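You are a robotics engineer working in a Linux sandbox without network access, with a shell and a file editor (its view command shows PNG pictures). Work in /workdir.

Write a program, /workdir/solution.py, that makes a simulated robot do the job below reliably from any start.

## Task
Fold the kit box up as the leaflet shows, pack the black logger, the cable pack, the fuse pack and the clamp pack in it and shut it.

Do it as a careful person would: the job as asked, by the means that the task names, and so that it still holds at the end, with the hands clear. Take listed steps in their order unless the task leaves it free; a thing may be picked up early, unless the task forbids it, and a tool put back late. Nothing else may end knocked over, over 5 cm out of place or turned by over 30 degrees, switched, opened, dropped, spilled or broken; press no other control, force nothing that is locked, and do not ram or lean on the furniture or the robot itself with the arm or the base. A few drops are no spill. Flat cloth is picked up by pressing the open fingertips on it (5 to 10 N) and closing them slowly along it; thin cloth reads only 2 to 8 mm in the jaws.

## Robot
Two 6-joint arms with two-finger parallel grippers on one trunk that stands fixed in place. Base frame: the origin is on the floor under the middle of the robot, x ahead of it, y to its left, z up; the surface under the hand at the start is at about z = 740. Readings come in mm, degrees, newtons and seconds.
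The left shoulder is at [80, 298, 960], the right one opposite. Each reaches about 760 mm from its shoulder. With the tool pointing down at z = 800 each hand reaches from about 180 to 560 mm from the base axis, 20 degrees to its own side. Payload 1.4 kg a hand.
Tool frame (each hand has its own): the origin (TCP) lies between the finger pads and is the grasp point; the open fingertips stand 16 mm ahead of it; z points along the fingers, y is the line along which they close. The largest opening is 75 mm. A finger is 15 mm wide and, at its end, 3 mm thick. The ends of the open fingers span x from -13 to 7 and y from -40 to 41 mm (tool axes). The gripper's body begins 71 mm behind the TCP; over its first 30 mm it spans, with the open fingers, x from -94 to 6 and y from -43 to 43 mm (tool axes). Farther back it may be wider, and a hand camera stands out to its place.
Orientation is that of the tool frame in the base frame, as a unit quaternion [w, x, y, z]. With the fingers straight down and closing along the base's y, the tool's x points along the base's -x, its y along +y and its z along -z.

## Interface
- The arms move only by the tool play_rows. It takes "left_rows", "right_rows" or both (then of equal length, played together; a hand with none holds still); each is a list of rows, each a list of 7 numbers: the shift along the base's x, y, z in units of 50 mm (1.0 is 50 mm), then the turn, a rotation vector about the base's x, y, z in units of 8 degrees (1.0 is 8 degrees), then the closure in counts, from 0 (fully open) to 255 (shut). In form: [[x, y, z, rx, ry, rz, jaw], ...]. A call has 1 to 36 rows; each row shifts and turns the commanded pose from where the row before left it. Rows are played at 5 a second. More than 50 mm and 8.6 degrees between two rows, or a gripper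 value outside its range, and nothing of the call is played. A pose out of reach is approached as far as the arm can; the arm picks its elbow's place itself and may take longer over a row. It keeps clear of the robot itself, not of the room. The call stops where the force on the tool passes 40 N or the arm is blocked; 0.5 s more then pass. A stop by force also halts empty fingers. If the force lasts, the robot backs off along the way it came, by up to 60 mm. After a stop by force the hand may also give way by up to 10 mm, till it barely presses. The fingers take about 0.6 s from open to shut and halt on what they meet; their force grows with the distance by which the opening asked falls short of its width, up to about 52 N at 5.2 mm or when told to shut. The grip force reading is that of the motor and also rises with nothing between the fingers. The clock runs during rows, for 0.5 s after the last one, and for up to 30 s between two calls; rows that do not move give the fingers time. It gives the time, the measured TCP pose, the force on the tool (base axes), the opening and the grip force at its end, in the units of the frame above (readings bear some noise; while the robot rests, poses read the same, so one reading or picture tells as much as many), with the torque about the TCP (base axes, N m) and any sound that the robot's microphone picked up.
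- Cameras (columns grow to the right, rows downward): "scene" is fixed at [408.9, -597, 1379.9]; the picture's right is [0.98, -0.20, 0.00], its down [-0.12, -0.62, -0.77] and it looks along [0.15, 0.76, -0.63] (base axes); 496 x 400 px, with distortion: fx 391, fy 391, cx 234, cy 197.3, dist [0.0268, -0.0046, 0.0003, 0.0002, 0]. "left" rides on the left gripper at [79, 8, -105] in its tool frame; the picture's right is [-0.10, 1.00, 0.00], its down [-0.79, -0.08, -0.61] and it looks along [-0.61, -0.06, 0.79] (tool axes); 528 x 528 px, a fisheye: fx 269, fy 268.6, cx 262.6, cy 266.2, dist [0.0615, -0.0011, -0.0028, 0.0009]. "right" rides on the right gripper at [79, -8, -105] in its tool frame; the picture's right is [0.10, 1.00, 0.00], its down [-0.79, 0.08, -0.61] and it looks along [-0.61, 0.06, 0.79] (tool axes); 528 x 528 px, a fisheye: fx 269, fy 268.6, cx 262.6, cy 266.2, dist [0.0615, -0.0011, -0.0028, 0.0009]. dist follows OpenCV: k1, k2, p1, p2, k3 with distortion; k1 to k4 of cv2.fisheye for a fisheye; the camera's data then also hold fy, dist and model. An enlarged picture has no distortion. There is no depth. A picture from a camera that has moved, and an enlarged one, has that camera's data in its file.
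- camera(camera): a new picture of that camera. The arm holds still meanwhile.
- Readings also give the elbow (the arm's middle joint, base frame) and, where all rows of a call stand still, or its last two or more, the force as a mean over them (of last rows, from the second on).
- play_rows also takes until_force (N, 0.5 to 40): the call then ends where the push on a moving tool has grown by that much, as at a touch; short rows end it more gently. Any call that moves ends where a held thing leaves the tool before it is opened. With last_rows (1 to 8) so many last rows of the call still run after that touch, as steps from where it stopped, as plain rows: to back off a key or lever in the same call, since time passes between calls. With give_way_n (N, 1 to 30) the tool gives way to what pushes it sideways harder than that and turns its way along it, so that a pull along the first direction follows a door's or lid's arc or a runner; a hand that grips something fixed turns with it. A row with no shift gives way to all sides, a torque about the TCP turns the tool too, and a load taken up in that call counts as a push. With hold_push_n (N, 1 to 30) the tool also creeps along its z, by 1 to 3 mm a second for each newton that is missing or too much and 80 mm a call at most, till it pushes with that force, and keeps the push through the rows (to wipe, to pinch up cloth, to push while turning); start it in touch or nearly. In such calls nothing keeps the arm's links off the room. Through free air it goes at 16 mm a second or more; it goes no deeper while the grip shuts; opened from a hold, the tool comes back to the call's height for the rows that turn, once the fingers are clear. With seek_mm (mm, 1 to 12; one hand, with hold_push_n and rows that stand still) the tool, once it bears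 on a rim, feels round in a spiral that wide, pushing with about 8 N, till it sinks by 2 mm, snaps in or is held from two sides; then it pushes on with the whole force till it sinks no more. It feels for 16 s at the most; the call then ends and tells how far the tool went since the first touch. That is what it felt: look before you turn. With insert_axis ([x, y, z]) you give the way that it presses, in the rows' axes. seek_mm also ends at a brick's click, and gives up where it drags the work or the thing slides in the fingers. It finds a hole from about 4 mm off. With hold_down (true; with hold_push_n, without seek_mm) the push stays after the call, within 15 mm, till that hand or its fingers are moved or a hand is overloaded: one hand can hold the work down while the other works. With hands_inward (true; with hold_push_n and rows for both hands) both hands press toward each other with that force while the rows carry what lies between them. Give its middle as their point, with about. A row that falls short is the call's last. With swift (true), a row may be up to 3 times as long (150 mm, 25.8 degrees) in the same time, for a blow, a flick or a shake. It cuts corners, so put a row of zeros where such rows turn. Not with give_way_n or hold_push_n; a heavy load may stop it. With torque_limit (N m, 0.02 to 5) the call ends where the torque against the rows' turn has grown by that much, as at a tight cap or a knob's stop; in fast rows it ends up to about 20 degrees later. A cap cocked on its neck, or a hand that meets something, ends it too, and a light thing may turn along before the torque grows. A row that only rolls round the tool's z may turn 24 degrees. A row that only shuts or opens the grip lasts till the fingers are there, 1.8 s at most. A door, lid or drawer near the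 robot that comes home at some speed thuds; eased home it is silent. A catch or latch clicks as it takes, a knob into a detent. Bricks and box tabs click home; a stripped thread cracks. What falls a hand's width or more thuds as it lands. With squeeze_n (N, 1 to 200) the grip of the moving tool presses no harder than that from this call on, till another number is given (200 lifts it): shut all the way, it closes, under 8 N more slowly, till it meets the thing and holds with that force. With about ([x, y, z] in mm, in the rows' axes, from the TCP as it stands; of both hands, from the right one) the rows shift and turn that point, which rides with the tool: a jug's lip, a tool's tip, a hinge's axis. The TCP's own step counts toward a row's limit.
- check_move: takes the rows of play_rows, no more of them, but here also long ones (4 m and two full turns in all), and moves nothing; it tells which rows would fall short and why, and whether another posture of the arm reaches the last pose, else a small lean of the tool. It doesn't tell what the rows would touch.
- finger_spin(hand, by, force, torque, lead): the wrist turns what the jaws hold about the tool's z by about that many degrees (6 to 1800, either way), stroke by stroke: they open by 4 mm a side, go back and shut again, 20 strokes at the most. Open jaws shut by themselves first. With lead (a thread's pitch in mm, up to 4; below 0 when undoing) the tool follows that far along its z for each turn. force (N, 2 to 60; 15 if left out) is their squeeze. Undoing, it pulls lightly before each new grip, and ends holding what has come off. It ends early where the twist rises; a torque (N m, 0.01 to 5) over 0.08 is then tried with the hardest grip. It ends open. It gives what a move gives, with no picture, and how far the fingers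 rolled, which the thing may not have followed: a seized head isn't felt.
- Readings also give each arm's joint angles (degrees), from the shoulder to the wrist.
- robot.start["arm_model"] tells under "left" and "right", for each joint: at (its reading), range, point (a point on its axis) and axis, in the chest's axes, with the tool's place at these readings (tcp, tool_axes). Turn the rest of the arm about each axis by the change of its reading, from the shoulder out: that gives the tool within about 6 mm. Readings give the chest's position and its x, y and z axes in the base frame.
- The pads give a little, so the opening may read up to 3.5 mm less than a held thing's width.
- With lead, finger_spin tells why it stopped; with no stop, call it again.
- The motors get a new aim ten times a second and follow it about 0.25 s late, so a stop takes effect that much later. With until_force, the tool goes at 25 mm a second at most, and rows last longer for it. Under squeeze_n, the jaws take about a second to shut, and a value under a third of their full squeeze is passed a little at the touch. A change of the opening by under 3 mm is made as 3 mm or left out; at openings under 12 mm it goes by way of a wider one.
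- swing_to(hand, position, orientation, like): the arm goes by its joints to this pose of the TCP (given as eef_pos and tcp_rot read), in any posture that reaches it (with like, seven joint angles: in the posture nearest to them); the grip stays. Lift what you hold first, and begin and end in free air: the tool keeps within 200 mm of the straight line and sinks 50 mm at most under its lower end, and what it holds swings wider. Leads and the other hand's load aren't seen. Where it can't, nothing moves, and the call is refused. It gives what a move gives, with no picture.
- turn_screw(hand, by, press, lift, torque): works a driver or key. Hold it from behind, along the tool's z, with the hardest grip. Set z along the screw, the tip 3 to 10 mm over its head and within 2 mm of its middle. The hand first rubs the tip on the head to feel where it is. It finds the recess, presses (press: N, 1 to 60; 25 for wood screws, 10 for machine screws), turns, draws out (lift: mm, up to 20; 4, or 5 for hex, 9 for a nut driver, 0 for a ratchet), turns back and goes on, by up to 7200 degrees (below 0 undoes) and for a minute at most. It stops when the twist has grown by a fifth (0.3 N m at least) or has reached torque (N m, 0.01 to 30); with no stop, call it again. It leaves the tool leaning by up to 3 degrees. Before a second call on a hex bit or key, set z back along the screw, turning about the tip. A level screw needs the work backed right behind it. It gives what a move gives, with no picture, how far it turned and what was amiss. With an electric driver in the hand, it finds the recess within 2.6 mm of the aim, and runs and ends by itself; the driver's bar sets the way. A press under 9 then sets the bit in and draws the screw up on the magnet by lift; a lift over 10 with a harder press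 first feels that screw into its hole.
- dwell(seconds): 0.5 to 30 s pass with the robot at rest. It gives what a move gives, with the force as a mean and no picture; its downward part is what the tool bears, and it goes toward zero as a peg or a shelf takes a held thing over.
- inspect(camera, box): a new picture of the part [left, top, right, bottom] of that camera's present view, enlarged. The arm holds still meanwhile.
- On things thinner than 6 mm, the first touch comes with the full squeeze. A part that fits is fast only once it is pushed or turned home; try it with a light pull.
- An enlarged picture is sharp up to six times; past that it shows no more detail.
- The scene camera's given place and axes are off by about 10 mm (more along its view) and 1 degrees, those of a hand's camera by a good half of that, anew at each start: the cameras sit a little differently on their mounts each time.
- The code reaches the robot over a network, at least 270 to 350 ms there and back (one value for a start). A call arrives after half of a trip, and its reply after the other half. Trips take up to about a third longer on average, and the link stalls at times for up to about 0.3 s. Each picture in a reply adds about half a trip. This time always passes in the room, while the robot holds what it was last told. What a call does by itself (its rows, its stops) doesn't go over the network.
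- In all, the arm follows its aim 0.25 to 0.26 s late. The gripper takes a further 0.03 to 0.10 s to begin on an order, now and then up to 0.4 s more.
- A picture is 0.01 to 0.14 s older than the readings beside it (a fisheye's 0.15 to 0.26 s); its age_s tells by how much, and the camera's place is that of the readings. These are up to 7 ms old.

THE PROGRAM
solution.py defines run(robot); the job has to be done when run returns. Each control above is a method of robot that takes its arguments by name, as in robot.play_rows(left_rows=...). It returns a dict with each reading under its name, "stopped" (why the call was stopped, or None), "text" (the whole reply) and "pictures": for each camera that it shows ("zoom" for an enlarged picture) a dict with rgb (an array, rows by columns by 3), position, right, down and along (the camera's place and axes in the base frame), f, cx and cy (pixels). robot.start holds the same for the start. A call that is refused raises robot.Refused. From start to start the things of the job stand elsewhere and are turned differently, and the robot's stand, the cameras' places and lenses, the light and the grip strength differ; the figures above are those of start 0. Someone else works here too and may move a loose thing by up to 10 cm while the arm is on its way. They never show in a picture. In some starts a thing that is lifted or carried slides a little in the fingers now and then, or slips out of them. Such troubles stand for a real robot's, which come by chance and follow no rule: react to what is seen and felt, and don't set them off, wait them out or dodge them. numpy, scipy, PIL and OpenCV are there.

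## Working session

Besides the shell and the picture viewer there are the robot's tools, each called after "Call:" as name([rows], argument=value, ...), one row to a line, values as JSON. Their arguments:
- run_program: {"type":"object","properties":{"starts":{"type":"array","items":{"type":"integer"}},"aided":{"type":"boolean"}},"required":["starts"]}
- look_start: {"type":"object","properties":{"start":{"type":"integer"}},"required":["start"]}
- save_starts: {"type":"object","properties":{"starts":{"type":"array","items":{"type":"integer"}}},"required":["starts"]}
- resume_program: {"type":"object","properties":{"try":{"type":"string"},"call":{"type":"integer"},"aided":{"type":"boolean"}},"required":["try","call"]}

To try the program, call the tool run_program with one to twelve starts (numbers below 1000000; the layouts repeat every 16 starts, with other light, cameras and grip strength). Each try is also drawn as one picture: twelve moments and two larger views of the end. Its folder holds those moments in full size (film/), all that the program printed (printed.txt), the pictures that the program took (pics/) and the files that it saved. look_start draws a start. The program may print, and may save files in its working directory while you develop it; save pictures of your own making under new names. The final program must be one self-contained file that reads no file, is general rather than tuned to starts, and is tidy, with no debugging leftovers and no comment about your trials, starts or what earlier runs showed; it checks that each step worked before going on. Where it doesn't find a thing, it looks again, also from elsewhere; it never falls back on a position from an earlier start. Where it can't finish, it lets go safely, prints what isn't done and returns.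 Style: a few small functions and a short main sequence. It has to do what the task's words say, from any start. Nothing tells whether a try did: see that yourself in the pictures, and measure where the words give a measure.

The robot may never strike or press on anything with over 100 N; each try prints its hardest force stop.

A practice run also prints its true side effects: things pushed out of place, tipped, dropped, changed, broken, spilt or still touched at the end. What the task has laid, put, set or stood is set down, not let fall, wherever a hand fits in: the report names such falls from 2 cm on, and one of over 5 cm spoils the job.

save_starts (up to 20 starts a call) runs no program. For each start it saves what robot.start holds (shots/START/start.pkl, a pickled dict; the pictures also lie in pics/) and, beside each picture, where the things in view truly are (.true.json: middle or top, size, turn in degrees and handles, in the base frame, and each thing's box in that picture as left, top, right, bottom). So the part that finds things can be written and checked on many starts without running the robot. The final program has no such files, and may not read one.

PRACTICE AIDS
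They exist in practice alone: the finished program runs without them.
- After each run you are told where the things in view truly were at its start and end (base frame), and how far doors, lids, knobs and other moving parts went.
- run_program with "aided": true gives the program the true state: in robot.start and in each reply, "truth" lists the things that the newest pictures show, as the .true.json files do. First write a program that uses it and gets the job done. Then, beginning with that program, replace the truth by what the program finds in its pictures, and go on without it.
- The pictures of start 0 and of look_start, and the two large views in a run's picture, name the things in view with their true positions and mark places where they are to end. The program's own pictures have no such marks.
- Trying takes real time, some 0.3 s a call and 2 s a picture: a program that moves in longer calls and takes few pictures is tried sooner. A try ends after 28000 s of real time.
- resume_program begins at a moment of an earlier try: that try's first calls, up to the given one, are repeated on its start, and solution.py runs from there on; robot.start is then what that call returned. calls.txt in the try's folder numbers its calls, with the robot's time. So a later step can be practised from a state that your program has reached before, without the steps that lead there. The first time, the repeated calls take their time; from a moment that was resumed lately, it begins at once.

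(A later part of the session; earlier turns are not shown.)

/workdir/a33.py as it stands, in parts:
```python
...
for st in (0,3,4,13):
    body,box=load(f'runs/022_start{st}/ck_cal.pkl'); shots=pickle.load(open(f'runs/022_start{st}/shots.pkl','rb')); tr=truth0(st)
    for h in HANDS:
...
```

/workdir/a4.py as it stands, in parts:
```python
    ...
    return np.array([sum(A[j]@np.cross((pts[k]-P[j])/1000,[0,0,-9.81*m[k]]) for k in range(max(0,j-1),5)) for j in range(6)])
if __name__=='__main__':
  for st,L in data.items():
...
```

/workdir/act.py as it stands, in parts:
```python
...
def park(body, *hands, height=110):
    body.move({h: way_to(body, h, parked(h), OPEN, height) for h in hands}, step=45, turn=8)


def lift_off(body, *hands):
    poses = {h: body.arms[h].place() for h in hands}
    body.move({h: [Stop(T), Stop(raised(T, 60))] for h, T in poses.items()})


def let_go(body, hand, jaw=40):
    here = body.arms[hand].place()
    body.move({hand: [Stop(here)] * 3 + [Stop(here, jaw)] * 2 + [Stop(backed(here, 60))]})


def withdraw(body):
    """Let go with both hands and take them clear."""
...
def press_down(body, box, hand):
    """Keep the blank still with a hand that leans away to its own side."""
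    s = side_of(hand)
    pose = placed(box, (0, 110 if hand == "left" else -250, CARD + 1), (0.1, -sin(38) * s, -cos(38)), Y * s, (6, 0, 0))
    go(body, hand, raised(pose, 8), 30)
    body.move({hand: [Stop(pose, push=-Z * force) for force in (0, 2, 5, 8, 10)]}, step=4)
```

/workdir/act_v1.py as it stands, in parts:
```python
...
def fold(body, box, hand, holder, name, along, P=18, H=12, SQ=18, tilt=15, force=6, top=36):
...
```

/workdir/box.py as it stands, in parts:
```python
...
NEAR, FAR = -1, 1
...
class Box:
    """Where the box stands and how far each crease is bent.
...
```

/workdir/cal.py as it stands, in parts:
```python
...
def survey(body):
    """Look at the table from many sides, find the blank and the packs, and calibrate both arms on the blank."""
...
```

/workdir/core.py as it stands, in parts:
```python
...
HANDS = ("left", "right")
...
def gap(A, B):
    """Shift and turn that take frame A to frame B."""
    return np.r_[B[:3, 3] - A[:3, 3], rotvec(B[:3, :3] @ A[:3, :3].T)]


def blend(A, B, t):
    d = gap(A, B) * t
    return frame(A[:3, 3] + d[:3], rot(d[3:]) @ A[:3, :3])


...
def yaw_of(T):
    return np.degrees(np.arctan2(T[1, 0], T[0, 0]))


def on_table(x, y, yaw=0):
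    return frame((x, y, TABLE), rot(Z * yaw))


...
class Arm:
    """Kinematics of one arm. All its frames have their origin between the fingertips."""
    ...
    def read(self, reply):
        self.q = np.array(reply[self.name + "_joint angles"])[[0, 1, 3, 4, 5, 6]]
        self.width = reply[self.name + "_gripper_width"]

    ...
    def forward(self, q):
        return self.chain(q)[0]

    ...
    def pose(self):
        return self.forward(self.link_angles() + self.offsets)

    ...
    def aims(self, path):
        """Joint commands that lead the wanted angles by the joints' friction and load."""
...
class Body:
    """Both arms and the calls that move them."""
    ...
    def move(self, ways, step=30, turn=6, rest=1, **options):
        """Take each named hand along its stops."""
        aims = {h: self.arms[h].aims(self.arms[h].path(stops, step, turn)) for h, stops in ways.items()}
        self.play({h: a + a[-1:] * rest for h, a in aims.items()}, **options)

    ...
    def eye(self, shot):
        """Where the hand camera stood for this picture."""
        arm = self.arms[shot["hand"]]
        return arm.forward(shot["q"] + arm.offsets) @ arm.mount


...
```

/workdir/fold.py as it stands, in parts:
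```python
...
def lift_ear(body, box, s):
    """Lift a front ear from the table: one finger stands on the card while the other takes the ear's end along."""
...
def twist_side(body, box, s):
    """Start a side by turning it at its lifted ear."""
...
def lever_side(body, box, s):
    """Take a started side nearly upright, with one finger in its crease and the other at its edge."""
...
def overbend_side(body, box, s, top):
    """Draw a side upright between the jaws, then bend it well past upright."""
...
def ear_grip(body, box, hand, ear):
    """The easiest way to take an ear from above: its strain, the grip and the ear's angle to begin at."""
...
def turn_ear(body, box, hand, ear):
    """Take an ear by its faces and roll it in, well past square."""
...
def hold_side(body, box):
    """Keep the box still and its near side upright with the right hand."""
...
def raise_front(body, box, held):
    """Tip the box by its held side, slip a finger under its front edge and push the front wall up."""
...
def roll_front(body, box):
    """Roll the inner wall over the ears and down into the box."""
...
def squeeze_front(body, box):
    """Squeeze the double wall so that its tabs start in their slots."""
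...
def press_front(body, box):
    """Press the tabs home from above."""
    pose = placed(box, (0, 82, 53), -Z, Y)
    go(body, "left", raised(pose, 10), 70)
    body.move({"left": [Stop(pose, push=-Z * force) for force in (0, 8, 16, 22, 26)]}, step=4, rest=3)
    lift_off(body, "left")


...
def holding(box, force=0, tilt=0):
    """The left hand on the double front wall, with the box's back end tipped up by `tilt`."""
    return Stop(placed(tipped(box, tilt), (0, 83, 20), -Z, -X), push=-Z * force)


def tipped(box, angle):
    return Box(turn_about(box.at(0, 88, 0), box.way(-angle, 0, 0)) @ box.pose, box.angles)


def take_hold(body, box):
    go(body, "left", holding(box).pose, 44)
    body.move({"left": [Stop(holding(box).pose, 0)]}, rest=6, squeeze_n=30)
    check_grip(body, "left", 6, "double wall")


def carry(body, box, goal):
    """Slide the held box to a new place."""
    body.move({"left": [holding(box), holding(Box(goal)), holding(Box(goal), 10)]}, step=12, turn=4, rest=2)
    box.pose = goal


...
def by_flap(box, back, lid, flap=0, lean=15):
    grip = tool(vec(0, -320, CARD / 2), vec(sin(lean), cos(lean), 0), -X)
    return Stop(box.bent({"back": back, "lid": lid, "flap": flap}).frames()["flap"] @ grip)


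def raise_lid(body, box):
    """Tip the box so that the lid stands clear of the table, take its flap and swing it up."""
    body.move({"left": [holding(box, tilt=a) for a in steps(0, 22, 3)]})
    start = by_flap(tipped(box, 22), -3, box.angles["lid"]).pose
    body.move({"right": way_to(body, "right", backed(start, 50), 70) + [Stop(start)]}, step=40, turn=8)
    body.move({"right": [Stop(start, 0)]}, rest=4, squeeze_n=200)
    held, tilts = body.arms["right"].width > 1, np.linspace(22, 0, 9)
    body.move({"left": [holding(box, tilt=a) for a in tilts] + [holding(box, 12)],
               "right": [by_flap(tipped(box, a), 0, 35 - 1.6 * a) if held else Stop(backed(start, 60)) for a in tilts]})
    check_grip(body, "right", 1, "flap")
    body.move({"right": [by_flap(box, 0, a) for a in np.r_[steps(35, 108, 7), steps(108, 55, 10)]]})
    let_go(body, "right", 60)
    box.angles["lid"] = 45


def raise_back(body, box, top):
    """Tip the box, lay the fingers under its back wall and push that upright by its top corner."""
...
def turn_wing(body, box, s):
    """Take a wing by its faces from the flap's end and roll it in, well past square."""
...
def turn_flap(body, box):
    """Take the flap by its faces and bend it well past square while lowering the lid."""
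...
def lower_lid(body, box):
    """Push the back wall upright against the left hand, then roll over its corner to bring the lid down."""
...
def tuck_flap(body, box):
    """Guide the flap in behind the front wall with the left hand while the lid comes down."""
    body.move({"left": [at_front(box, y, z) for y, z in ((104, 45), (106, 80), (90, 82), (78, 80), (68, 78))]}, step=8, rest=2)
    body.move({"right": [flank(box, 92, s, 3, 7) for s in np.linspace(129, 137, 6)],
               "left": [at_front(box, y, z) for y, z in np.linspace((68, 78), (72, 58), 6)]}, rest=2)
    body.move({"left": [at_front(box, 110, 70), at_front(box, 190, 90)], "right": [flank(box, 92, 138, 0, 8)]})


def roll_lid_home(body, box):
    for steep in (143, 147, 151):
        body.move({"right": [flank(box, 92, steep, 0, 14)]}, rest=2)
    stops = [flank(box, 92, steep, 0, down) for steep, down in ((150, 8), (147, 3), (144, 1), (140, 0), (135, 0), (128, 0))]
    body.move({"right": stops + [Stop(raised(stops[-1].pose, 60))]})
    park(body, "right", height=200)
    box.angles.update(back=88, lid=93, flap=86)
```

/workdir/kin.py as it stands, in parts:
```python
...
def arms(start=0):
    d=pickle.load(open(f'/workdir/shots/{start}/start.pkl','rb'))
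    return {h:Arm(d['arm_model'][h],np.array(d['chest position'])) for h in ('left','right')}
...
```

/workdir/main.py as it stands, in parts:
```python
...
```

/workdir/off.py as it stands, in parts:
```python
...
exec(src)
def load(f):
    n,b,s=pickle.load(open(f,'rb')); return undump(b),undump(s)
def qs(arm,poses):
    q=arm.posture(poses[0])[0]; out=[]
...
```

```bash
        if abs(body.arms[hand].width - grasp.width) < 6:
            carry_pack(body, box, hand, grasp, start)
            set_down(body, hand, grasp, start)
        raise
    table.packs[grasp.name] = goal


def free_places(body, table, name, hand, busy):
    """Places in easy reach, near a pack, where it would lie clear of the busy part of the table."""
    others = [cover(corners(other, pose)) for other, pose in table.packs.items() if other != name]
    taken = busy | ~table.free | cv2.dilate(np.max(others, 0), block(50, 50))
    x, y = np.meshgrid(XS, YS, indexing="ij")
    radius = np.hypot(x - body.arms[hand].points[0, 0], y - body.arms[hand].points[0, 1])
    cost = np.hypot(x - table.packs[name][0, 3], y - table.packs[name][1, 3]) + 2 * np.maximum(0, abs(y) - 340)
    places = []
    for yaw, size in ((0, SIZES[name][:2] + (16, 30)), (90, SIZES[name][1::-1] + (30, 16))):
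        usable = (cv2.dilate(taken, block(*size)) == 0) & (radius > 240) & (radius < 450)
        if usable.any():
            i, j = np.unravel_index(np.where(usable, cost, np.inf).argmin(), cost.shape)
            places.append(on_table(XS[i], YS[j], yaw))
    return places


def set_aside(body, box, table, name, hand, busy):
    """Move a pack to a free place. Where it lies too far out, it is taken with the hand leaning."""
    places = free_places(body, table, name, hand, busy)
    turns = (0, 180, 90, 270) if SIZES[name][0] < 63 else (0, 180)
    best = best_grasp(body, box, table, name, hand, places, turns, (12, 0, 24, 36))
    if best[0] > 40:
        raise Trouble(f"the {name} cannot be moved")
    move_pack(body, box, table, hand, *best[1:])


def clear_way(body, box, table, goal):
    """Move the packs aside that lie where the blank is to slide, or where the hands work on it."""
    parts = [Box(blend(box.pose, goal, t)).rims() for t in np.linspace(0, 1, 12)]
    busy = cover(*[panel for rims in parts for panel in np.split(rims, CUTS)],
                 apply(goal, [(-25, 0, 0), (-25, 220, 0), (45, 220, 0), (45, 0, 0)]))
    busy = cv2.dilate(busy, block(20, 20))
    for name in SIZES:
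        for _ in range(4):
            if not (busy & cv2.dilate(cover(corners(name, table.packs[name])), block(60, 60))).any():
                break
            hand = find_pack(body, box, table, name)
            if not (busy & cover(corners(name, table.packs[name]))).any():
                break
            with recovering(body):
                set_aside(body, box, table, name, hand, busy)
        park(body, *HANDS)


def slot_of(box, name):
    return box.pose @ frame((*SLOTS[name], CARD))


def lies_in_slot(box, table, name):
    x, y, _ = apply(inverse(slot_of(box, name)), corners(name, table.packs[name])).T
    return abs(x).max() < SIZES[name][0] / 2 + 9 and abs(y).max() < SIZES[name][1] / 2 + 9


def stow(body, box, table, name):
    """Put a pack in its slot, by way of a nearer place if need be, and see that it lies there."""
    hand = None
    for _ in range(7):
        hand = find_pack(body, box, table, name, hand)
        if lies_in_slot(box, table, name):
            return fly(body, box, hand, parked(hand))
        with recovering(body):
            cost, *plan = best_grasp(body, box, table, name, hand, [slot_of(box, name)], (0, 180), (12, 0, 24))
            if cost < 15 or abs(apply(inverse(box.pose), table.packs[name][:3, 3])[:2]).max() < 90:
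                move_pack(body, box, table, hand, *plan)
            else:
                set_aside(body, box, table, name, hand, cv2.dilate(cover(box.rims()), block(110, 110)))
            continue
        hand = None
        look(body, box)
        park(body, "left")
    raise Trouble(f"the {name} could not be put in the box")
E
sed -i 's/^from contextlib import contextmanager, suppress/from contextlib import contextmanager, suppress\nfrom itertools import product/' core.py
python3 - <<'E'
s=open('/workdir/core.py').read()
s=s.replace('''        self.reply = robot.start

''','''        self.reply = robot.start
        self.clicks = 0

''')
s=s.replace('''            for arm in self.arms.values():
                arm.read(self.reply)
''','''            self.clicks += "".join(line for line in self.reply["text"].splitlines() if "heard" in line).count("click")
            for arm in self.arms.values():
                arm.read(self.reply)
''')
open('/workdir/core.py','w').write(s)
E
cat > main.py <<'E'


# ---------------------------------------------------------------- the job

LID_RANGES = {"back": (0, 60), "lid": (0, 70), "flap": (0, 92)}


def attempts(count, what):
    """Count the tries at a step, and give up the job after the last."""
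    yield from range(count)
    raise Trouble(what)


def work_place(box, table, inset):
    """Where both arms can work on the blank, with its middle at least `inset` from the table's edge."""
    return on_table(max(385, table.edge + inset), np.clip(box.pose[1, 3], 75, 165))


def slide_blank(body, box, table, goal):
    """Bring the blank to a place unless it lies near it."""
    for count in attempts(10, "the blank could not be moved"):
        miss = gap(box.pose, goal)
        if np.linalg.norm(miss[:2]) < 14 and abs(miss[5]) < 5:
            return
        if count == 0:
            clear_way(body, box, table, goal)
        with recovering(body):
            drag(body, box, goal)
            park(body, "right")
        look(body, box)


def fold_side(body, box, table, s):
    side, bends = ("side", s), 0
    for _ in attempts(12, "a side would not stand up"):
        if box.angles[side] > 87 - 4 * bends:
            return
        slide_blank(body, box, table, work_place(box, table, 122))
        with recovering(body):
            if box.angles[side] > 33:
                overbend_side(body, box, s, 152 + 3 * bends)
                bends += 1
            elif box.angles[side] > 14:
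                lever_side(body, box, s)
            elif box.angles["front ear", s] > 12:
                twist_side(body, box, s)
            else:
                lift_ear(body, box, s)
        look(body, box, {side: (0, 95)})


def lay_out(body, box, table):
    goal = work_place(box, table, 122)
    clear_way(body, box, table, goal)
    look(body, box)
    slide_blank(body, box, table, goal)


def fold_sides(body, box, table):
    for s in (NEAR, FAR):
        fold_side(body, box, table, s)


def fold_ears(body, box, table):
    for name in ("back ear", "front ear"):
        for _ in attempts(5, "an ear would not turn in"):
            ears = [(name, s) for s in (FAR, NEAR) if box.angles[name, s] < 60]
            if not ears:
                break
            slide_blank(body, box, table, work_place(box, table, 95))
            hand, other = sorted(HANDS, key=lambda h: ear_grip(body, box, h, ears[0])[0])
            park(body, hand)
            with recovering(body):
                press_down(body, box, other)
                for ear in ears:
                    turn_ear(body, box, hand, ear)
                park(body, hand)
                lift_off(body, other)
                park(body, other)
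            look(body, box)


def fold_front(body, box, table):
    slide_blank(body, box, table, work_place(box, table, 95))
    for _ in attempts(6, "the front wall would not lock"):
        body.clicks = 0
        with recovering(body):
            park(body, "left")
            held = hold_side(body, box)
            look(body, box, y=100)
            if box.angles["front"] < 22:
                raise_front(body, box, held)
                look(body, box, {"front": (0, 70)}, y=100)
            if box.angles["front"] < 22:
                raise Trouble("the front wall did not come up")
            if box.angles["top"] < 50:
                body.move({"right": [Stop(held, push=-Z * 18)]})
                roll_front(body, box)
            else:
                go(body, "left", holding(box).pose, 50)
            squeeze_front(body, box)
            park(body, "left")
            let_go(body, "right")
            park(body, "right")
            look(body, box)
            press_front(body, box)
        if body.clicks:
            box.angles.update(dict.fromkeys(("front", "top", "inner", ("side", NEAR), ("side", FAR)), 90))
            return look(body, box)
        look(body, box, {"front": (0, 92), "top": (0, 92), "inner": (0, 110)})


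def crease_lid(body, box, table):
    """Work through the lid's creases, each time on the first that is not yet bent enough."""
    for _ in attempts(12, "the lid would not fold"):
        angles, ranges = box.angles, dict(LID_RANGES)
        wings = [s for s in (FAR, NEAR) if angles["wing", s] < 65]
        if angles["back"] > 29 and not wings and angles["flap"] > 68:
            return
        with recovering(body):
            take_hold(body, box)
            if angles["lid"] < 18 and angles["back"] < 10:
                raise_lid(body, box)
            elif angles["back"] < 29:
                raise_back(body, box, 85 if angles["flap"] > 50 else 100)
            elif wings:
                ranges.update({("wing", s): (0, 92) for s in wings})
                carry(body, box, on_table(385, 70, -20))
                for s in wings:
                    turn_wing(body, box, s)
            else:
                carry(body, box, on_table(400, 90))
                turn_flap(body, box)
            release(body, box)
            park(body, "right", height=250)
        look(body, box, ranges, y=30)


def settle_box(body, box, table):
    """Bring the open box to where both hands can fill and shut it."""
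    goal = on_table(380, 15, 10)
    for _ in attempts(5, "the box could not be moved"):
        miss = gap(box.pose, goal)
        if np.linalg.norm(miss[:2]) < 18 and abs(miss[5]) < 7:
            return park(body, "left")
        with recovering(body):
            take_hold(body, box)
            carry(body, box, goal)
            release(body, box)
        look(body, box, y=30)


def fill_box(body, box, table):
    for name in SLOTS:
        settle_box(body, box, table)
        stow(body, box, table, name)
        look(body, box, y=30)


def shut_box(body, box, table):
    for _ in attempts(5, "the lid would not stay shut"):
        crease_lid(body, box, table)
        settle_box(body, box, table)
        with recovering(body):
            lower_lid(body, box)
            tuck_flap(body, box)
            roll_lid_home(body, box)
        look(body, box, {"back": (0, 92), "lid": (0, 96), "flap": (60, 92)}, y=30)
        if box.angles["back"] + box.angles["lid"] > 173:
            return park(body, "left")


STAGES = {"laying the blank ready": lay_out, "folding the sides": fold_sides, "turning the ears in": fold_ears,
          "locking the front wall": fold_front, "folding the lid": crease_lid, "packing": fill_box,
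          "shutting the box": shut_box}


def run(robot):
    body, to_do = Body(robot), list(STAGES)
    try:
        box, table = survey(body)
        for name, stage in STAGES.items():
            stage(body, box, table)
            to_do.remove(name)
    except (Trouble, robot.Refused) as why:
        withdraw(body)
        print(f"Stopped: {why}. Not done: {', '.join(to_do)}.")
E
grep -h "heard" runs/07[2-4]_start13/printed.txt | head -3
```

```text
OFF [-1.3  3.   5.9] OFF [ 2.7 -0.1  5.3] TEXT 233 ['heard: click, click'] []
```

```bash
cd /workdir && df -h . | tail -1 && cat > dbg.py <<'E'


import pickle, base64, zlib, traceback, functools, time
np.set_printoptions(precision=1, suppress=True, linewidth=220)
class G: stage=''; depth=0; body=None; box=None; table=None; log=None; fits=[]; stop=None
def log(*a):
    if G.log is None: G.log=open('log.txt','a',buffering=1)
    print(*a,file=G.log)
class Spy:
    def __init__(s, robot, n=0):
        s.told=set(); s.robot=robot; s.start=robot.start; s.Refused=robot.Refused; s.n=n; s.truth={}; s.note(robot.start); s.aided='truth' in robot.start
    def note(s,r):
        for t in r.get('truth',[]) or []: s.truth[t['name'].replace('kit box ','')]=dict(t,n=s.n)
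    def __getattr__(s,k):
        f=getattr(s.robot,k)
        def g(**kw):
            s.n+=1; r=f(**kw); s.note(r)
            odd=[l[:150] for l in r['text'].split('\n') if l.strip() and not l.startswith(('left_','right_','clock','chest','taken','stops so far','left joints allow','right joints allow')) and l[:22] not in s.told and 'times; it has' not in l]
            s.told|={l[:22] for l in odd if not any(w in l for w in ('short','click','sound','stop','hear','lean','reach'))}
            if odd: log('   TEXT',s.n,odd)
            return r
        return g
def dump(o):
    if isinstance(o,dict): return {k:dump(v) for k,v in o.items() if k not in ('robot','reply')}
    if type(o).__name__ in ('Body','Arm','Box','Table'): return ('OBJ',type(o).__name__,dump(o.__dict__))
    return o
def undump(o):
    if isinstance(o,dict): return {k:undump(v) for k,v in o.items()}
    if isinstance(o,tuple) and len(o)==3 and isinstance(o[0],str) and o[0]=='OBJ':
        c=globals()[o[1]]; x=c.__new__(c); x.__dict__.update(undump(o[2])); return x
    return o
def checkpoint():
    b=G.body
    open('ck_%04d.pkz'%b.robot.n,'wb').write(zlib.compress(pickle.dumps((b.robot.n,b.reply['clock'],G.stage,dump(b),dump(G.box),dump(G.table)))))
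TRUE={'front':'front wall','top':'wall top','inner':'inner wall','back':'back wall','lid':'lid','flap':'lid flap'}
for _s,_n in ((-1,'right'),(1,'left')):
    for _a,_b in (('side','side'),('front ear','front ear'),('back ear','back ear'),('wing','lid wing')): TRUE[_a,_s]=_n+' '+_b
def short(c): return c if isinstance(c,str) else ''.join(w[0] for w in c[0].split())+'-+'[c[1]>0]
SHOWN={'lay':[],'sides':['side','front ear'],'ears':['side','front ear','back ear'],'front':['front','top','inner','side','front ear'],'lid':['back','lid','flap','wing','back ear','top'],'pack':['back','lid'],'shut':['back','lid','flap','wing']}
def state(model=True):
    box=G.box; T=G.body.robot.truth; k=T.get('kit box'); n=G.body.robot.n
    t=lambda c:(lambda e:'?' if e is None else '%.0f%s'%(e['now'],'' if e['n']>=n-1 else '~'))(T.get(TRUE[c]))
    s='(%.0f %.0f %.0f)'%(*box.pose[:2,3],yaw_of(box.pose)) if model else ''
    if k: s+='/(%.0f %.0f %.0f%s)'%(*k['centre'][:2],(k['yaw']+360)%360-180,' t%d'%k['tilt'] if k['tilt'] else '')
    cs=[c for c in TRUE if (c if isinstance(c,str) else c[0]) in SHOWN.get(G.stage,[]) and (abs(box.angles[c])>2 or abs(T.get(TRUE[c],{'now':0})['now'])>2)]
    return s+' '+' '.join('%s=%s%s'%(short(c),'%.0f'%box.angles[c] if model else '','/'+t(c) if k else '') for c in cs)
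def packs_true(name):
    t=G.body.robot.truth.get(name)
    return t and '/(%.0f %.0f %.0f y%.0f t%.0f)%s'%(*t['centre'],t['yaw'],t['tilt'],'' if t['n']>=G.body.robot.n-1 else '~')
def wrap(name,after=None):
    f=globals()[name]
    @functools.wraps(f)
    def g(*a,**k):
        if G.body is None: return f(*a,**k)
        n=G.body.robot.n; args=' '.join(short(x) if isinstance(x,tuple) and isinstance(x[0],str) else str(x) for x in a if isinstance(x,(str,int,tuple)))
        try: r=f(*a,**k)
        except Trouble as e:
            log(n,name,args,'TROUBLE',e,'w%.0f/%.0f'%tuple(G.body.arms[h].width for h in HANDS)); raise
        log(n,name,args,after(r,*a,**k) if after else '')
        return r
    globals()[name]=g
def peek(*a,**k):
    if not G.body.robot.aided: return ''
    G.body.robot.camera(camera='scene'); return state(False)
def after_look(r,*a,**k):
    s=state()+' fit '+' '.join('%d/%d'%f for f in G.fits); G.fits=[]; checkpoint(); return s
_fit=fit_edges
def fit_edges(views,box,creases,*a):
    r=_fit(views,box,creases,*a)
    if G.box is not None: G.fits.append(r[1:3])
    return r
_track=track
def small(shot): return {**{k:v for k,v in shot.items() if k not in ('rgb','votes','seen','spread')},'png':cv2.imencode('.png',shot['rgb'])[1]}
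def track(body,box,shots,ranges=None,*a):
    if G.body is not None: pickle.dump(([(small(s),body.eye(s)) for s in shots],dump(box),ranges,dict(body.robot.truth),body.robot.n),open('tr_%04d.pkl'%body.robot.n,'wb'))
    return _track(body,box,shots,ranges,*a)
_fitp=fit_pack
def fit_pack(body,name,shot,near,*a):
    p,q=_fitp(body,name,shot,near,*a)
    if G.body is not None:
        pickle.dump((small(shot),name,near,dump(body),body.robot.truth.get(name)),open('fp_%04d.pkl'%body.robot.n,'wb'))
        log(body.robot.n,'  see',name[:5],shot['hand'][0],'(%.0f %.0f y%.0f) q%.2f'%(*p[:2,3],yaw_of(p),q),packs_true(name) or '')
    return p,q
_grip=check_grip
def check_grip(body,hand,least,what):
    if G.body is not None: G.log.write('w%.1f '%body.arms[hand].width)
    _grip(body,hand,least,what)
for _n in 'drag lift_ear twist_side lever_side overbend_side turn_ear hold_side raise_front press_front take_hold carry release raise_lid raise_back turn_wing turn_flap roll_lid_home withdraw press_down carry_pack set_down set_aside'.split():
    if _n in globals(): wrap(_n)
for _n in 'roll_front squeeze_front lower_lid tuck_flap'.split():
    if _n in globals(): wrap(_n,peek)
wrap('look',after_look)
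wrap('pick_up',lambda r,body,box,hand,g,pose:'%s w%.1f jaw%d tilt%.0f'%(g.name[:5],body.arms[hand].width,g.jaw,np.degrees(np.arccos(-g.grip[2,2]))))
NAMES=dict(zip(('lay','sides','ears','front','lid','pack','shut'),STAGES.values()))
def restore(robot):
    n,_,G.stage,b,x,t=min((pickle.loads(zlib.decompress(base64.b64decode(s))) for s in STATES),key=lambda s:abs(s[1]-robot.start['clock'])+abs(undump(s[3]).arms['left'].q-np.array(robot.start['left_joint angles'])[[0,1,3,4,5,6]]).sum())
    G.body,G.box,G.table=undump(b),undump(x),undump(t); G.body.robot=Spy(robot,n); G.body.reply=robot.start
    log('resumed',n,G.stage); return G.body,G.box,G.table
def stages(first,last='shut'):
    names=list(NAMES)
    for G.stage in names[names.index(first):names.index(last)+1]:
        log('==',G.stage,'call',G.body.robot.n,'t%.0f'%G.body.reply['clock']); checkpoint()
        NAMES[G.stage](G.body,G.box,G.table)
def run(robot):
    try:
        if STATES: restore(robot)
        else:
            body=Body(Spy(robot)); G.box,G.table=survey(body); G.body=body; G.stage='lay'
            log('edge',G.table.edge,state(),'off',*[a.offsets for a in body.arms.values()],*['%s(%.0f %.0f)'%(n[:3],*p[:2,3]) for n,p in G.table.packs.items()])
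        if 'experiment' in globals(): experiment(G.body,G.box,G.table)
        else: stages(G.stage,LAST)
        print('DONE',G.stage,G.body.robot.n)
    except (Trouble,robot.Refused) as why:
        log('STOPPED',why); print('STOPPED',G.stage,why)
        if G.body: withdraw(G.body)
    except Exception:
        log(traceback.format_exc()); print('CRASH',traceback.format_exc()[-400:])
E
cat > mk.py <<'E'
"""mk.py final | mk.py LAST [exp.py] [ck files...]"""
import sys,base64,zlib,pickle,os
s=''.join(open(p).read() for p in 'core.py box.py cal.py table.py act.py fold.py pack.py main.py'.split())
if sys.argv[1]!='final':
    s+=open('dbg.py').read()+'LAST=%r\n'%sys.argv[1]
    for a in sys.argv[2:]:
        if a.endswith('.py'): s+=open(a).read()
    s+='\nSTATES=%r\n'%[base64.b64encode(open(a,'rb').read()).decode() for a in sys.argv[2:] if a.endswith('.pkz')]
open('solution.py','w').write(s); compile(s,'s','exec')
E
python3 - <<'E'
s=open('/workdir/off.py').read()
s=s.replace('''def load(f):
    n,b,s=pickle.load(open(f,'rb')); return undump(b),undump(s)
''','''def load0(f):
    n,b,s=pickle.load(open(f,'rb')); return undump(b),undump(s)
def load(f):
    return [undump(x) for x in pickle.loads(zlib.decompress(open(f,'rb').read()))[3:]]
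def big(s): return dict(s,rgb=cv2.imdecode(s['png'],1))
''')
open('/workdir/off.py','w').write(s)
E
cat > dry.py <<'E'
"""kinematic dry run: worst IK miss / J3 range per step"""
from off import *
import inspect
rec={}
def play(self,aims,**o):
    name=[f.function for f in inspect.stack()[2:8] if f.function not in ('go','g','let_go','park','lift_off')][0]
    for h,a in aims.items():
        arm=self.arms[h]; arm.q=arm.aim=arm.plan; arm.jaw=a[-1][1]; arm.width=50
        r=rec.setdefault((name,h[0]),[0,200,0]); q3=[q[2] for q,_ in a]
        r[:]=max(r[0],MISS.pop(h,0)),min(r[1],*q3),max(r[2],*q3)
MISS={}
_path=Arm.path
def path(self,stops,step,turn):
    rows=_path(self,stops,step,turn)
    m=0
    for s in stops:
        m=max(m,min(np.linalg.norm(gap(self.forward(q+self.offsets),s.pose)*[1,1,1,2,2,2]) for q,_,_ in rows))
    MISS[self.name]=m
    return rows
Arm.path=path; Body.play=play
def report(tag):
    print(tag,*['%s.%s m%.0f J3 %.0f-%.0f |'%(*k,*v) for k,v in rec.items() if v[0]>4 or v[1]<42 or v[2]>157]); rec.clear()
def fresh(st=0):
    body,_=load0(f'runs/022_start{st}/ck_cal.pkl')
    for a in body.arms.values(): a.push=np.zeros(3); a.plan=a.q; a.way=np.zeros(6)
    return body
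if __name__=='__main__':
  body=fresh()
  for x,y in ((385,75),(385,165),(420,75),(435,165)):
    box=Box(on_table(x,y))
    for s in (NEAR,FAR):
        lift_ear(body,box,s); twist_side(body,box,s); lever_side(body,box,s); overbend_side(body,box,s,152)
    report(('sides',x,y))
  for x,y in ((385,75),(385,120),(385,165),(405,75),(408,165)):
    box=Box(on_table(x,y)); box.angles.update({('side',s):86 for s in (1,-1)})
    for n in ('back ear','front ear'):
        hand,other=sorted(HANDS,key=lambda h:ear_grip(body,box,h,(n,FAR))[0]); press_down(body,box,other)
        for s in (FAR,NEAR): turn_ear(body,box,hand,(n,s))
        park(body,hand); lift_off(body,other); park(body,other)
    held=hold_side(body,box); raise_front(body,box,held); roll_front(body,box); squeeze_front(body,box); let_go(body,'right'); park(body,*HANDS); press_front(body,box)
    take_hold(body,box); raise_lid(body,box); raise_back(body,box,100)
    report(('front',x,y))
  carry(body,box,on_table(385,70,-20))
  for s in (FAR,NEAR): turn_wing(body,box,s)
  carry(body,box,on_table(400,90)); turn_flap(body,box); raise_back(body,box,85); report('lid')
  for p in ((385,0,10),(380,15,10),(380,40,10),(370,40,10),(395,30,3),(365,0,17)):
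    box.pose=on_table(*p); box.angles.update(back=39); park(body,*HANDS); rec.clear(); lower_lid(body,box); tuck_flap(body,box); roll_lid_home(body,box); report(p)
E
time python3 dry.py
```

```text
/dev/vda        252G  2.5G   79G   4% /
('sides', 385, 75) lift_ear.l m8 J3 50-135 | twist_side.l m12 J3 48-148 | overbend_side.l m26 J3 53-139 |
('sides', 385, 165) overbend_side.l m22 J3 68-151 |
('sides', 420, 75) lift_ear.l m12 J3 30-126 | twist_side.l m11 J3 24-143 | overbend_side.l m29 J3 42-138 |
('sides', 435, 165) twist_side.l m13 J3 39-138 | lever_side.l m0 J3 31-135 | overbend_side.l m29 J3 39-141 |
('front', 385, 75) turn_ear.r m5 J3 19-121 | raise_lid.r m3 J3 42-123 |
('front', 385, 120) turn_ear.l m0 J3 24-144 | raise_lid.r m14 J3 33-128 |
('front', 385, 165) raise_lid.r m27 J3 23-134 |
('front', 405, 75) turn_ear.r m12 J3 12-117 | raise_lid.r m6 J3 37-118 |
('front', 408, 165) turn_ear.l m0 J3 35-139 | raise_lid.r m31 J3 17-128 |
lid turn_wing.r m25 J3 38-118 | turn_flap.r m12 J3 53-76 |
(385, 0, 10)
(380, 15, 10)
(380, 40, 10)
(370, 40, 10)
(395, 30, 3) roll_lid_home.r m6 J3 51-108 |
(365, 0, 17)
real	0m18.250s
user	0m18.259s
sys	0m0.080s
```

```bash
cd /workdir && python3 - <<'E'
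s=open('fold.py').read()
a=s.index('    held, tilts = body.arms'); b=s.index('    body.move({"right": [by_flap(box, 0, a) for a in np.r_')
s=s[:a]+'''    check_grip(body, "right", 1, "flap")
    goal = on_table(385, min(90, box.pose[1, 3]))
    way = [(Box(blend(box.pose, goal, t)), 22 - 22 * t, 35 * t) for t in np.linspace(0, 1, 11)]
    box.pose = goal
    body.move({"left": [holding(moved, tilt=tilt) for moved, tilt, _ in way] + [holding(box, 12)],
               "right": [by_flap(tipped(moved, tilt), 0, lid) for moved, tilt, lid in way]})
'''+s[b:]
open('fold.py','w').write(s)
E
sed -i 's/on_table(380, 15, 10)/on_table(380, 30, 10)/' main.py && python3 mk.py shut
```

```text
(no output)
```

Call:
run_program(starts=[13,0,4,3], aided=true)

```text
start 13: the program ran to its end; ended at 535 s after 200 calls; force stops 0; side effects: none; picture: runs/087_start13/film.png
truly, at the start (base frame, mm): kit box middle [443.0, 120.0, 741.0], turned -173.0 degrees; black logger middle [343.0, -296.0, 749.0], turned 59.0 degrees; kit box inside top [443.0, 119.0, 743.0], turned -173.0 degrees; cable pack middle [537.0, -328.0, 749.0], turned 2.0 degrees; fuse pack middle [352.0, 429.0, 748.0], turned 20.0 degrees; clamp pack middle [482.0, 400.0, 749.0], turned -171.0 degrees; kit box right front ear middle [315.0, 218.0, 741.0], turned to -0.0 degrees (shut 90.0, open 0.0); kit box right side middle [328.0, 107.0, 741.0], turned to 0.0 degrees (shut 90.0, open 0.0); kit box right back ear middle [341.0, -3.0, 741.0], turned to 0.0 degrees (shut 90.0, open 0.0); kit box right lid wing middle [364.0, -111.0, 741.0], turned to 0.0 degrees (shut 90.0, open 0.0); kit box front wall middle [430.0, 231.0, 741.0], turned to -0.0 degrees (shut 90.0, open 0.0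); kit box wall top middle [427.0, 258.0, 741.0], turned to -0.0 degrees (shut 90.0, open 0.0); kit box inner wall middle [423.0, 286.0, 741.0], turned to -0.0 degrees (shut 90.0, open 0.0); kit box back wall middle [456.0, 10.0, 741.0], turned to -0.0 degrees (shut 90.0, open 0.0); kit box lid middle [468.0, -96.0, 741.0], turned to 0.0 degrees (shut 90.0, open 0.0); kit box lid flap middle [480.0, -196.0, 741.0], turned to 0.0 degrees (shut 90.0, open 0.0)
truly, at the end (base frame, mm): kit box middle [409.0, 137.0, 742.0], turned 172.0 degrees; black logger middle [343.0, -296.0, 749.0], turned 59.0 degrees; kit box inside top [409.0, 135.0, 743.0], turned 172.0 degrees; cable pack middle [537.0, -328.0, 749.0], turned 2.0 degrees; fuse pack middle [352.0, 429.0, 748.0], turned 20.0 degrees; clamp pack middle [482.0, 400.0, 749.0], turned -171.0 degrees; kit box right front ear middle [331.0, 262.0, 766.0], turned to 8.4 degrees (shut 90.0, open 0.0); kit box right side middle [311.0, 151.0, 765.0], turned to 71.0 degrees (shut 90.0, open 0.0); kit box lid flap middle [362.0, -179.0, 742.0], turned to 1.3 degrees (shut 90.0, open 0.0); kit box front wall middle [426.0, 247.0, 742.0], turned to 0.0 degrees (shut 90.0, open 0.0); kit box wall top middle [430.0, 274.0, 742.0], turned to 0.2 degrees (shut 90.0, open 0.0); kit box inner wall middle [434.0, 301.0, 742.0], turned to 1.0 degrees (shut 90.0, open 0.0); kit box right back ear middle [294.0, 42.0, 765.0], turned to -1.1 degrees (shut 90.0, open 0.0); kit box left front ear middle [523.0, 233.0, 765.0], turned to -4.4 degrees (shut 90.0, open 0.0); kit box right lid wing middle [272.0, -66.0, 742.0], turned to 0.7 degrees (shut 90.0, open 0.0); kit box lid middle [377.0, -78.0, 741.0], turned to 0.1 degrees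 (shut 90.0, open 0.0)
truly, parts that move: kit box right front ear turns from 90 (shut) to 0 (open) degrees: -0 at the start, -3.9 to 62.3 on the way, 8.4 at the end; kit box right side turns from 90 (shut) to 0 (open) degrees: 0 at the start, 0 to 138.1 on the way, 71 at the end; kit box right back ear turns from 90 (shut) to 0 (open) degrees: 0 at the start, -4.3 to 0 on the way, -1.1 at the end; kit box right lid wing turns from 90 (shut) to 0 (open) degrees: 0 at the start, 0 to 0.7 on the way, 0.7 at the end; kit box front wall turns from 90 (shut) to 0 (open) degrees: -0 at the start, -0.1 to 0.8 on the way, 0 at the end; kit box wall top turns from 90 (shut) to 0 (open) degrees: -0 at the start, -0 to 0.3 on the way, 0.2 at the end; kit box inner wall turns from 90 (shut) to 0 (open) degrees: -0 at the start, -0 to 1.3 on the way, 1 at the end; kit box back wall turns from 90 (shut) to 0 (open) degrees: -0 at the start, -1.5 to 0.2 on the way, -0.1 at the end
STOPPED ears the box could not be made out

start 0: the program ran to its end; ended at 1350 s after 513 calls; force stops 1, the hardest at 49 N; side effects: none; picture: runs/087_start0/film.png
truly, at the start (base frame, mm): kit box middle [523.0, 170.0, 741.0], turned -173.0 degrees; black logger middle [376.0, -225.0, 749.0], turned -36.0 degrees; kit box inside top [524.0, 168.0, 743.0], turned -173.0 degrees; cable pack middle [596.0, -217.0, 749.0], turned 20.0 degrees; fuse pack middle [368.0, 373.0, 748.0], turned 26.0 degrees; clamp pack middle [637.0, 454.0, 749.0], turned 5.0 degrees; kit box right lid wing middle [444.0, -61.0, 741.0], turned to 0.0 degrees (shut 90.0, open 0.0); kit box right back ear middle [421.0, 47.0, 741.0], turned to 0.0 degrees (shut 90.0, open 0.0); kit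 box right front ear middle [395.0, 268.0, 741.0], turned to -0.0 degrees (shut 90.0, open 0.0); kit box lid middle [549.0, -46.0, 741.0], turned to 0.0 degrees (shut 90.0, open 0.0); kit box right side middle [408.0, 157.0, 741.0], turned to 0.0 degrees (shut 90.0, open 0.0); kit box lid flap middle [560.0, -147.0, 741.0], turned to 0.0 degrees (shut 90.0, open 0.0); kit box back wall middle [536.0, 60.0, 741.0], turned to -0.0 degrees (shut 90.0, open 0.0); kit box wall top middle [507.0, 308.0, 741.0], turned to -0.0 degrees (shut 90.0, open 0.0); kit box front wall middle [511.0, 281.0, 741.0], turned to -0.0 degrees (shut 90.0, open 0.0); kit box inner wall middle [504.0, 336.0, 741.0], turned to -0.0 degrees (shut 90.0, open 0.0)
truly, at the end (base frame, mm): kit box middle [427.0, 180.0, 741.0], turned 177.0 degrees; black logger middle [373.0, -225.0, 749.0], turned 0.0 degrees; kit box inside top [427.0, 178.0, 743.0], turned 177.0 degrees; cable pack middle [596.0, -217.0, 749.0], turned 20.0 degrees; fuse pack middle [353.0, 436.0, 748.0], turned 1.0 degrees; clamp pack middle [637.0, 454.0, 749.0], turned 5.0 degrees; kit box right front ear middle [362.0, 267.0, 772.0], turned to 88.5 degrees (shut 90.0, open 0.0); kit box inner wall middle [433.0, 301.0, 802.0], turned to 13.4 degrees (shut 90.0, open 0.0); kit box right side middle [330.0, 184.0, 765.0], turned to 76.3 degrees (shut 90.0, open 0.0); kit box wall top middle [433.0, 305.0, 775.0], turned to 49.6 degrees (shut 90.0, open 0.0); kit box front wall middle [432.0, 286.0, 756.0], turned to 37.2 degrees (shut 90.0, open 0.0); kit box right back ear middle [353.0, 99.0, 772.0], turned to 88.5 degrees (shut 90.0, open 0.0); kit box left front ear middle [496.0, 261.0, 769.0], turned to 87.8 degrees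 (shut 90.0, open 0.0); kit box lid flap middle [412.0, -139.0, 742.0], turned to 0.9 degrees (shut 90.0, open 0.0); kit box left side middle [521.0, 175.0, 766.0], turned to 83.9 degrees (shut 90.0, open 0.0); kit box right lid wing middle [311.0, -35.0, 742.0], turned to 0.6 degrees (shut 90.0, open 0.0)
truly, parts that move: kit box right lid wing turns from 90 (shut) to 0 (open) degrees: 0 at the start, 0 to 0.9 on the way, 0.6 at the end; kit box right back ear turns from 90 (shut) to 0 (open) degrees: 0 at the start, -2.4 to 165.1 on the way, 88.5 at the end; kit box right front ear turns from 90 (shut) to 0 (open) degrees: -0 at the start, -1.9 to 164.7 on the way, 88.5 at the end; kit box lid turns from 90 (shut) to 0 (open) degrees: 0 at the start, -0.1 to 4.6 on the way, -0.1 at the end; kit box right side turns from 90 (shut) to 0 (open) degrees: 0 at the start, -0.2 to 135.6 on the way, 76.3 at the end; kit box lid flap turns from 90 (shut) to 0 (open) degrees: 0 at the start, 0 to 1.5 on the way, 0.9 at the end; kit box back wall turns from 90 (shut) to 0 (open) degrees: -0 at the start, -3.6 to 2.8 on the way, 0 at the end; kit box wall top turns from 90 (shut) to 0 (open) degrees: -0 at the start, -0 to 92.9 on the way, 49.6 at the end
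STOPPED front the front wall would not lock

start 4: the program ran to its end; ended at 132 s after 64 calls; force stops 0; side effects: none; picture: runs/087_start4/film.png
truly, at the start (base frame, mm): kit box middle [344.0, 240.0, 741.0], turned -164.0 degrees; black logger middle [242.0, -141.0, 749.0], turned -90.0 degrees; kit box inside top [345.0, 239.0, 743.0], turned -164.0 degrees; cable pack middle [452.0, -201.0, 749.0], turned -13.0 degrees; fuse pack middle [381.0, 515.0, 748.0], turned -39.0 degrees; clamp pack middle [204.0, 436.0, 749.0], turned 12.0 degrees; kit box right lid wing middle [302.0, -1.0, 741.0], turned to 0.0 degrees (shut 90.0, open 0.0); kit box inner wall middle [299.0, 401.0, 741.0], turned to -0.0 degrees (shut 90.0, open 0.0); kit box right back ear middle [263.0, 102.0, 741.0], turned to 0.0 degrees (shut 90.0, open 0.0); kit box wall top middle [306.0, 374.0, 741.0], turned to -0.0 degrees (shut 90.0, open 0.0); kit box front wall middle [314.0, 348.0, 741.0], turned to -0.0 degrees (shut 90.0, open 0.0); kit box left front ear middle [425.0, 380.0, 741.0], turned to -0.0 degrees (shut 90.0, open 0.0); kit box lid middle [404.0, 31.0, 741.0], turned to 0.0 degrees (shut 90.0, open 0.0); kit box back wall middle [375.0, 133.0, 741.0], turned to -0.0 degrees (shut 90.0, open 0.0); kit box right front ear middle [202.0, 317.0, 741.0], turned to -0.0 degrees (shut 90.0, open 0.0); kit box right side middle [233.0, 209.0, 741.0], turned to 0.0 degrees (shut 90.0, open 0.0)
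truly, at the end (base frame, mm): kit box middle [344.0, 240.0, 741.0], turned -164.0 degrees; black logger middle [242.0, -141.0, 749.0], turned -90.0 degrees; kit box inside top [345.0, 239.0, 743.0], turned -164.0 degrees; cable pack middle [452.0, -201.0, 749.0], turned -13.0 degrees; fuse pack middle [381.0, 515.0, 748.0], turned -39.0 degrees; clamp pack middle [204.0, 436.0, 749.0], turned 12.0 degrees; kit box right side middle [233.0, 209.0, 741.0], turned to 0.0 degrees (shut 90.0, open 0.0); kit box front wall middle [314.0, 348.0, 741.0], turned to -0.0 degrees (shut 90.0, open 0.0); kit box right front ear middle [202.0, 317.0, 741.0], turned to -0.0 degrees (shut 90.0, open 0.0); kit box wall top middle [306.0, 374.0, 741.0], turned to -0.0 degrees (shut 90.0, open 0.0); kit box inner wall middle [299.0, 401.0, 741.0], turned to -0.0 degrees (shut 90.0, open 0.0); folded blue t-shirt middle [357.0, -436.0, 769.0], turned -89.0 degrees; kit box back wall middle [375.0, 133.0, 741.0], turned to -0.0 degrees (shut 90.0, open 0.0); folded blue t-shirt middle [374.0, -431.0, 749.0], turned -91.0 degrees; kit box right back ear middle [263.0, 102.0, 741.0], turned to 0.0 degrees (shut 90.0, open 0.0); kit box left side middle [456.0, 272.0, 741.0], turned to 0.0 degrees (shut 90.0, open 0.0)
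truly, parts that move: kit box right lid wing turns from 90 (shut) to 0 (open) degrees: 0 at the start, 0 to 0 on the way, 0 at the end; kit box inner wall turns from 90 (shut) to 0 (open) degrees: -0 at the start, -0 to -0 on the way, -0 at the end; kit box right back ear turns from 90 (shut) to 0 (open) degrees: 0 at the start, 0 to 0 on the way, 0 at the end; kit box wall top turns from 90 (shut) to 0 (open) degrees: -0 at the start, -0 to -0 on the way, -0 at the end; kit box front wall turns from 90 (shut) to 0 (open) degrees: -0 at the start, -0 to -0 on the way, -0 at the end; kit box left front ear turns from 90 (shut) to 0 (open) degrees: -0 at the start, -0 to -0 on the way, -0 at the end; kit box lid turns from 90 (shut) to 0 (open) degrees: 0 at the start, 0 to 0 on the way, 0 at the end; kit box back wall turns from 90 (shut) to 0 (open) degrees: -0 at the start, -0 to -0 on the way, -0 at the end
STOPPED lay the clamp pack was not found

start 3: the program ran to its end; ended at 445 s after 196 calls; force stops 0; side effects: none; picture: runs/087_start3/film.png
truly, at the start (base frame, mm): kit box middle [416.0, 49.0, 741.0], turned 132.0 degrees; black logger middle [327.0, -356.0, 749.0], turned 165.0 degrees; kit box inside top [415.0, 48.0, 743.0], turned 132.0 degrees; cable pack middle [573.0, -333.0, 749.0], turned 0.0 degrees; fuse pack middle [496.0, 299.0, 748.0], turned 165.0 degrees; clamp pack middle [359.0, 284.0, 749.0], turned 56.0 degrees; kit box right side middle [338.0, 136.0, 741.0], turned to 0.0 degrees (shut 90.0, open 0.0); kit box right back ear middle [256.0, 61.0, 741.0], turned to 0.0 degrees (shut 90.0, open 0.0); kit box left lid wing middle [323.0, -177.0, 741.0], turned to 0.0 degrees (shut 90.0, open 0.0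); kit box lid middle [255.0, -96.0, 741.0], turned to -0.0 degrees (shut 90.0, open 0.0); kit box right front ear middle [422.0, 211.0, 741.0], turned to -0.0 degrees (shut 90.0, open 0.0); kit box lid flap middle [179.0, -164.0, 741.0], turned to 0.0 degrees (shut 90.0, open 0.0); kit box left back ear middle [412.0, -111.0, 741.0], turned to 0.0 degrees (shut 90.0, open 0.0); kit box back wall middle [334.0, -25.0, 741.0], turned to -0.0 degrees (shut 90.0, open 0.0); kit box front wall middle [499.0, 124.0, 741.0], turned to -0.0 degrees (shut 90.0, open 0.0); kit box right lid wing middle [181.0, -20.0, 741.0], turned to 0.0 degrees (shut 90.0, open 0.0)
truly, at the end (base frame, mm): kit box middle [420.0, 49.0, 742.0], turned 131.0 degrees; black logger middle [327.0, -356.0, 749.0], turned 165.0 degrees; kit box inside top [418.0, 48.0, 743.0], turned 131.0 degrees; cable pack middle [573.0, -333.0, 749.0], turned 0.0 degrees; fuse pack middle [496.0, 299.0, 748.0], turned 165.0 degrees; clamp pack middle [351.0, 341.0, 749.0], turned 0.0 degrees; kit box left lid wing middle [324.0, -176.0, 742.0], turned to 0.0 degrees (shut 90.0, open 0.0); kit box lid flap middle [181.0, -162.0, 741.0], turned to 0.0 degrees (shut 90.0, open 0.0); kit box right side middle [343.0, 136.0, 742.0], turned to 0.1 degrees (shut 90.0, open 0.0); kit box right front ear middle [427.0, 211.0, 742.0], turned to 0.1 degrees (shut 90.0, open 0.0); kit box lid middle [257.0, -94.0, 741.0], turned to 0.0 degrees (shut 90.0, open 0.0); kit box left back ear middle [413.0, -111.0, 742.0], turned to -0.0 degrees (shut 90.0, open 0.0); kit box right back ear middle [260.0, 63.0, 742.0], turned to 0.0 degrees (shut 90.0, open 0.0); kit box back wall middle [336.0, -24.0, 742.0], turned to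 -0.1 degrees (shut 90.0, open 0.0); kit box front wall middle [503.0, 123.0, 741.0], turned to 0.0 degrees (shut 90.0, open 0.0); kit box right lid wing middle [184.0, -17.0, 741.0], turned to 0.0 degrees (shut 90.0, open 0.0)
truly, parts that move: kit box right side turns from 90 (shut) to 0 (open) degrees: 0 at the start, 0 to 0.1 on the way, 0.1 at the end; kit box right back ear turns from 90 (shut) to 0 (open) degrees: 0 at the start, 0 to 0 on the way, 0 at the end; kit box left lid wing turns from 90 (shut) to 0 (open) degrees: 0 at the start, 0 to 0 on the way, 0 at the end; kit box lid turns from 90 (shut) to 0 (open) degrees: -0 at the start, -0 to -0 on the way, 0 at the end; kit box right front ear turns from 90 (shut) to 0 (open) degrees: -0 at the start, -0 to 0.1 on the way, 0.1 at the end; kit box lid flap turns from 90 (shut) to 0 (open) degrees: 0 at the start, 0 to 0 on the way, 0 at the end; kit box left back ear turns from 90 (shut) to 0 (open) degrees: 0 at the start, 0 to 0 on the way, -0 at the end; kit box back wall turns from 90 (shut) to 0 (open) degrees: -0 at the start, -0.1 to -0 on the way, -0.1 at the end
STOPPED lay the blank could not be moved
```

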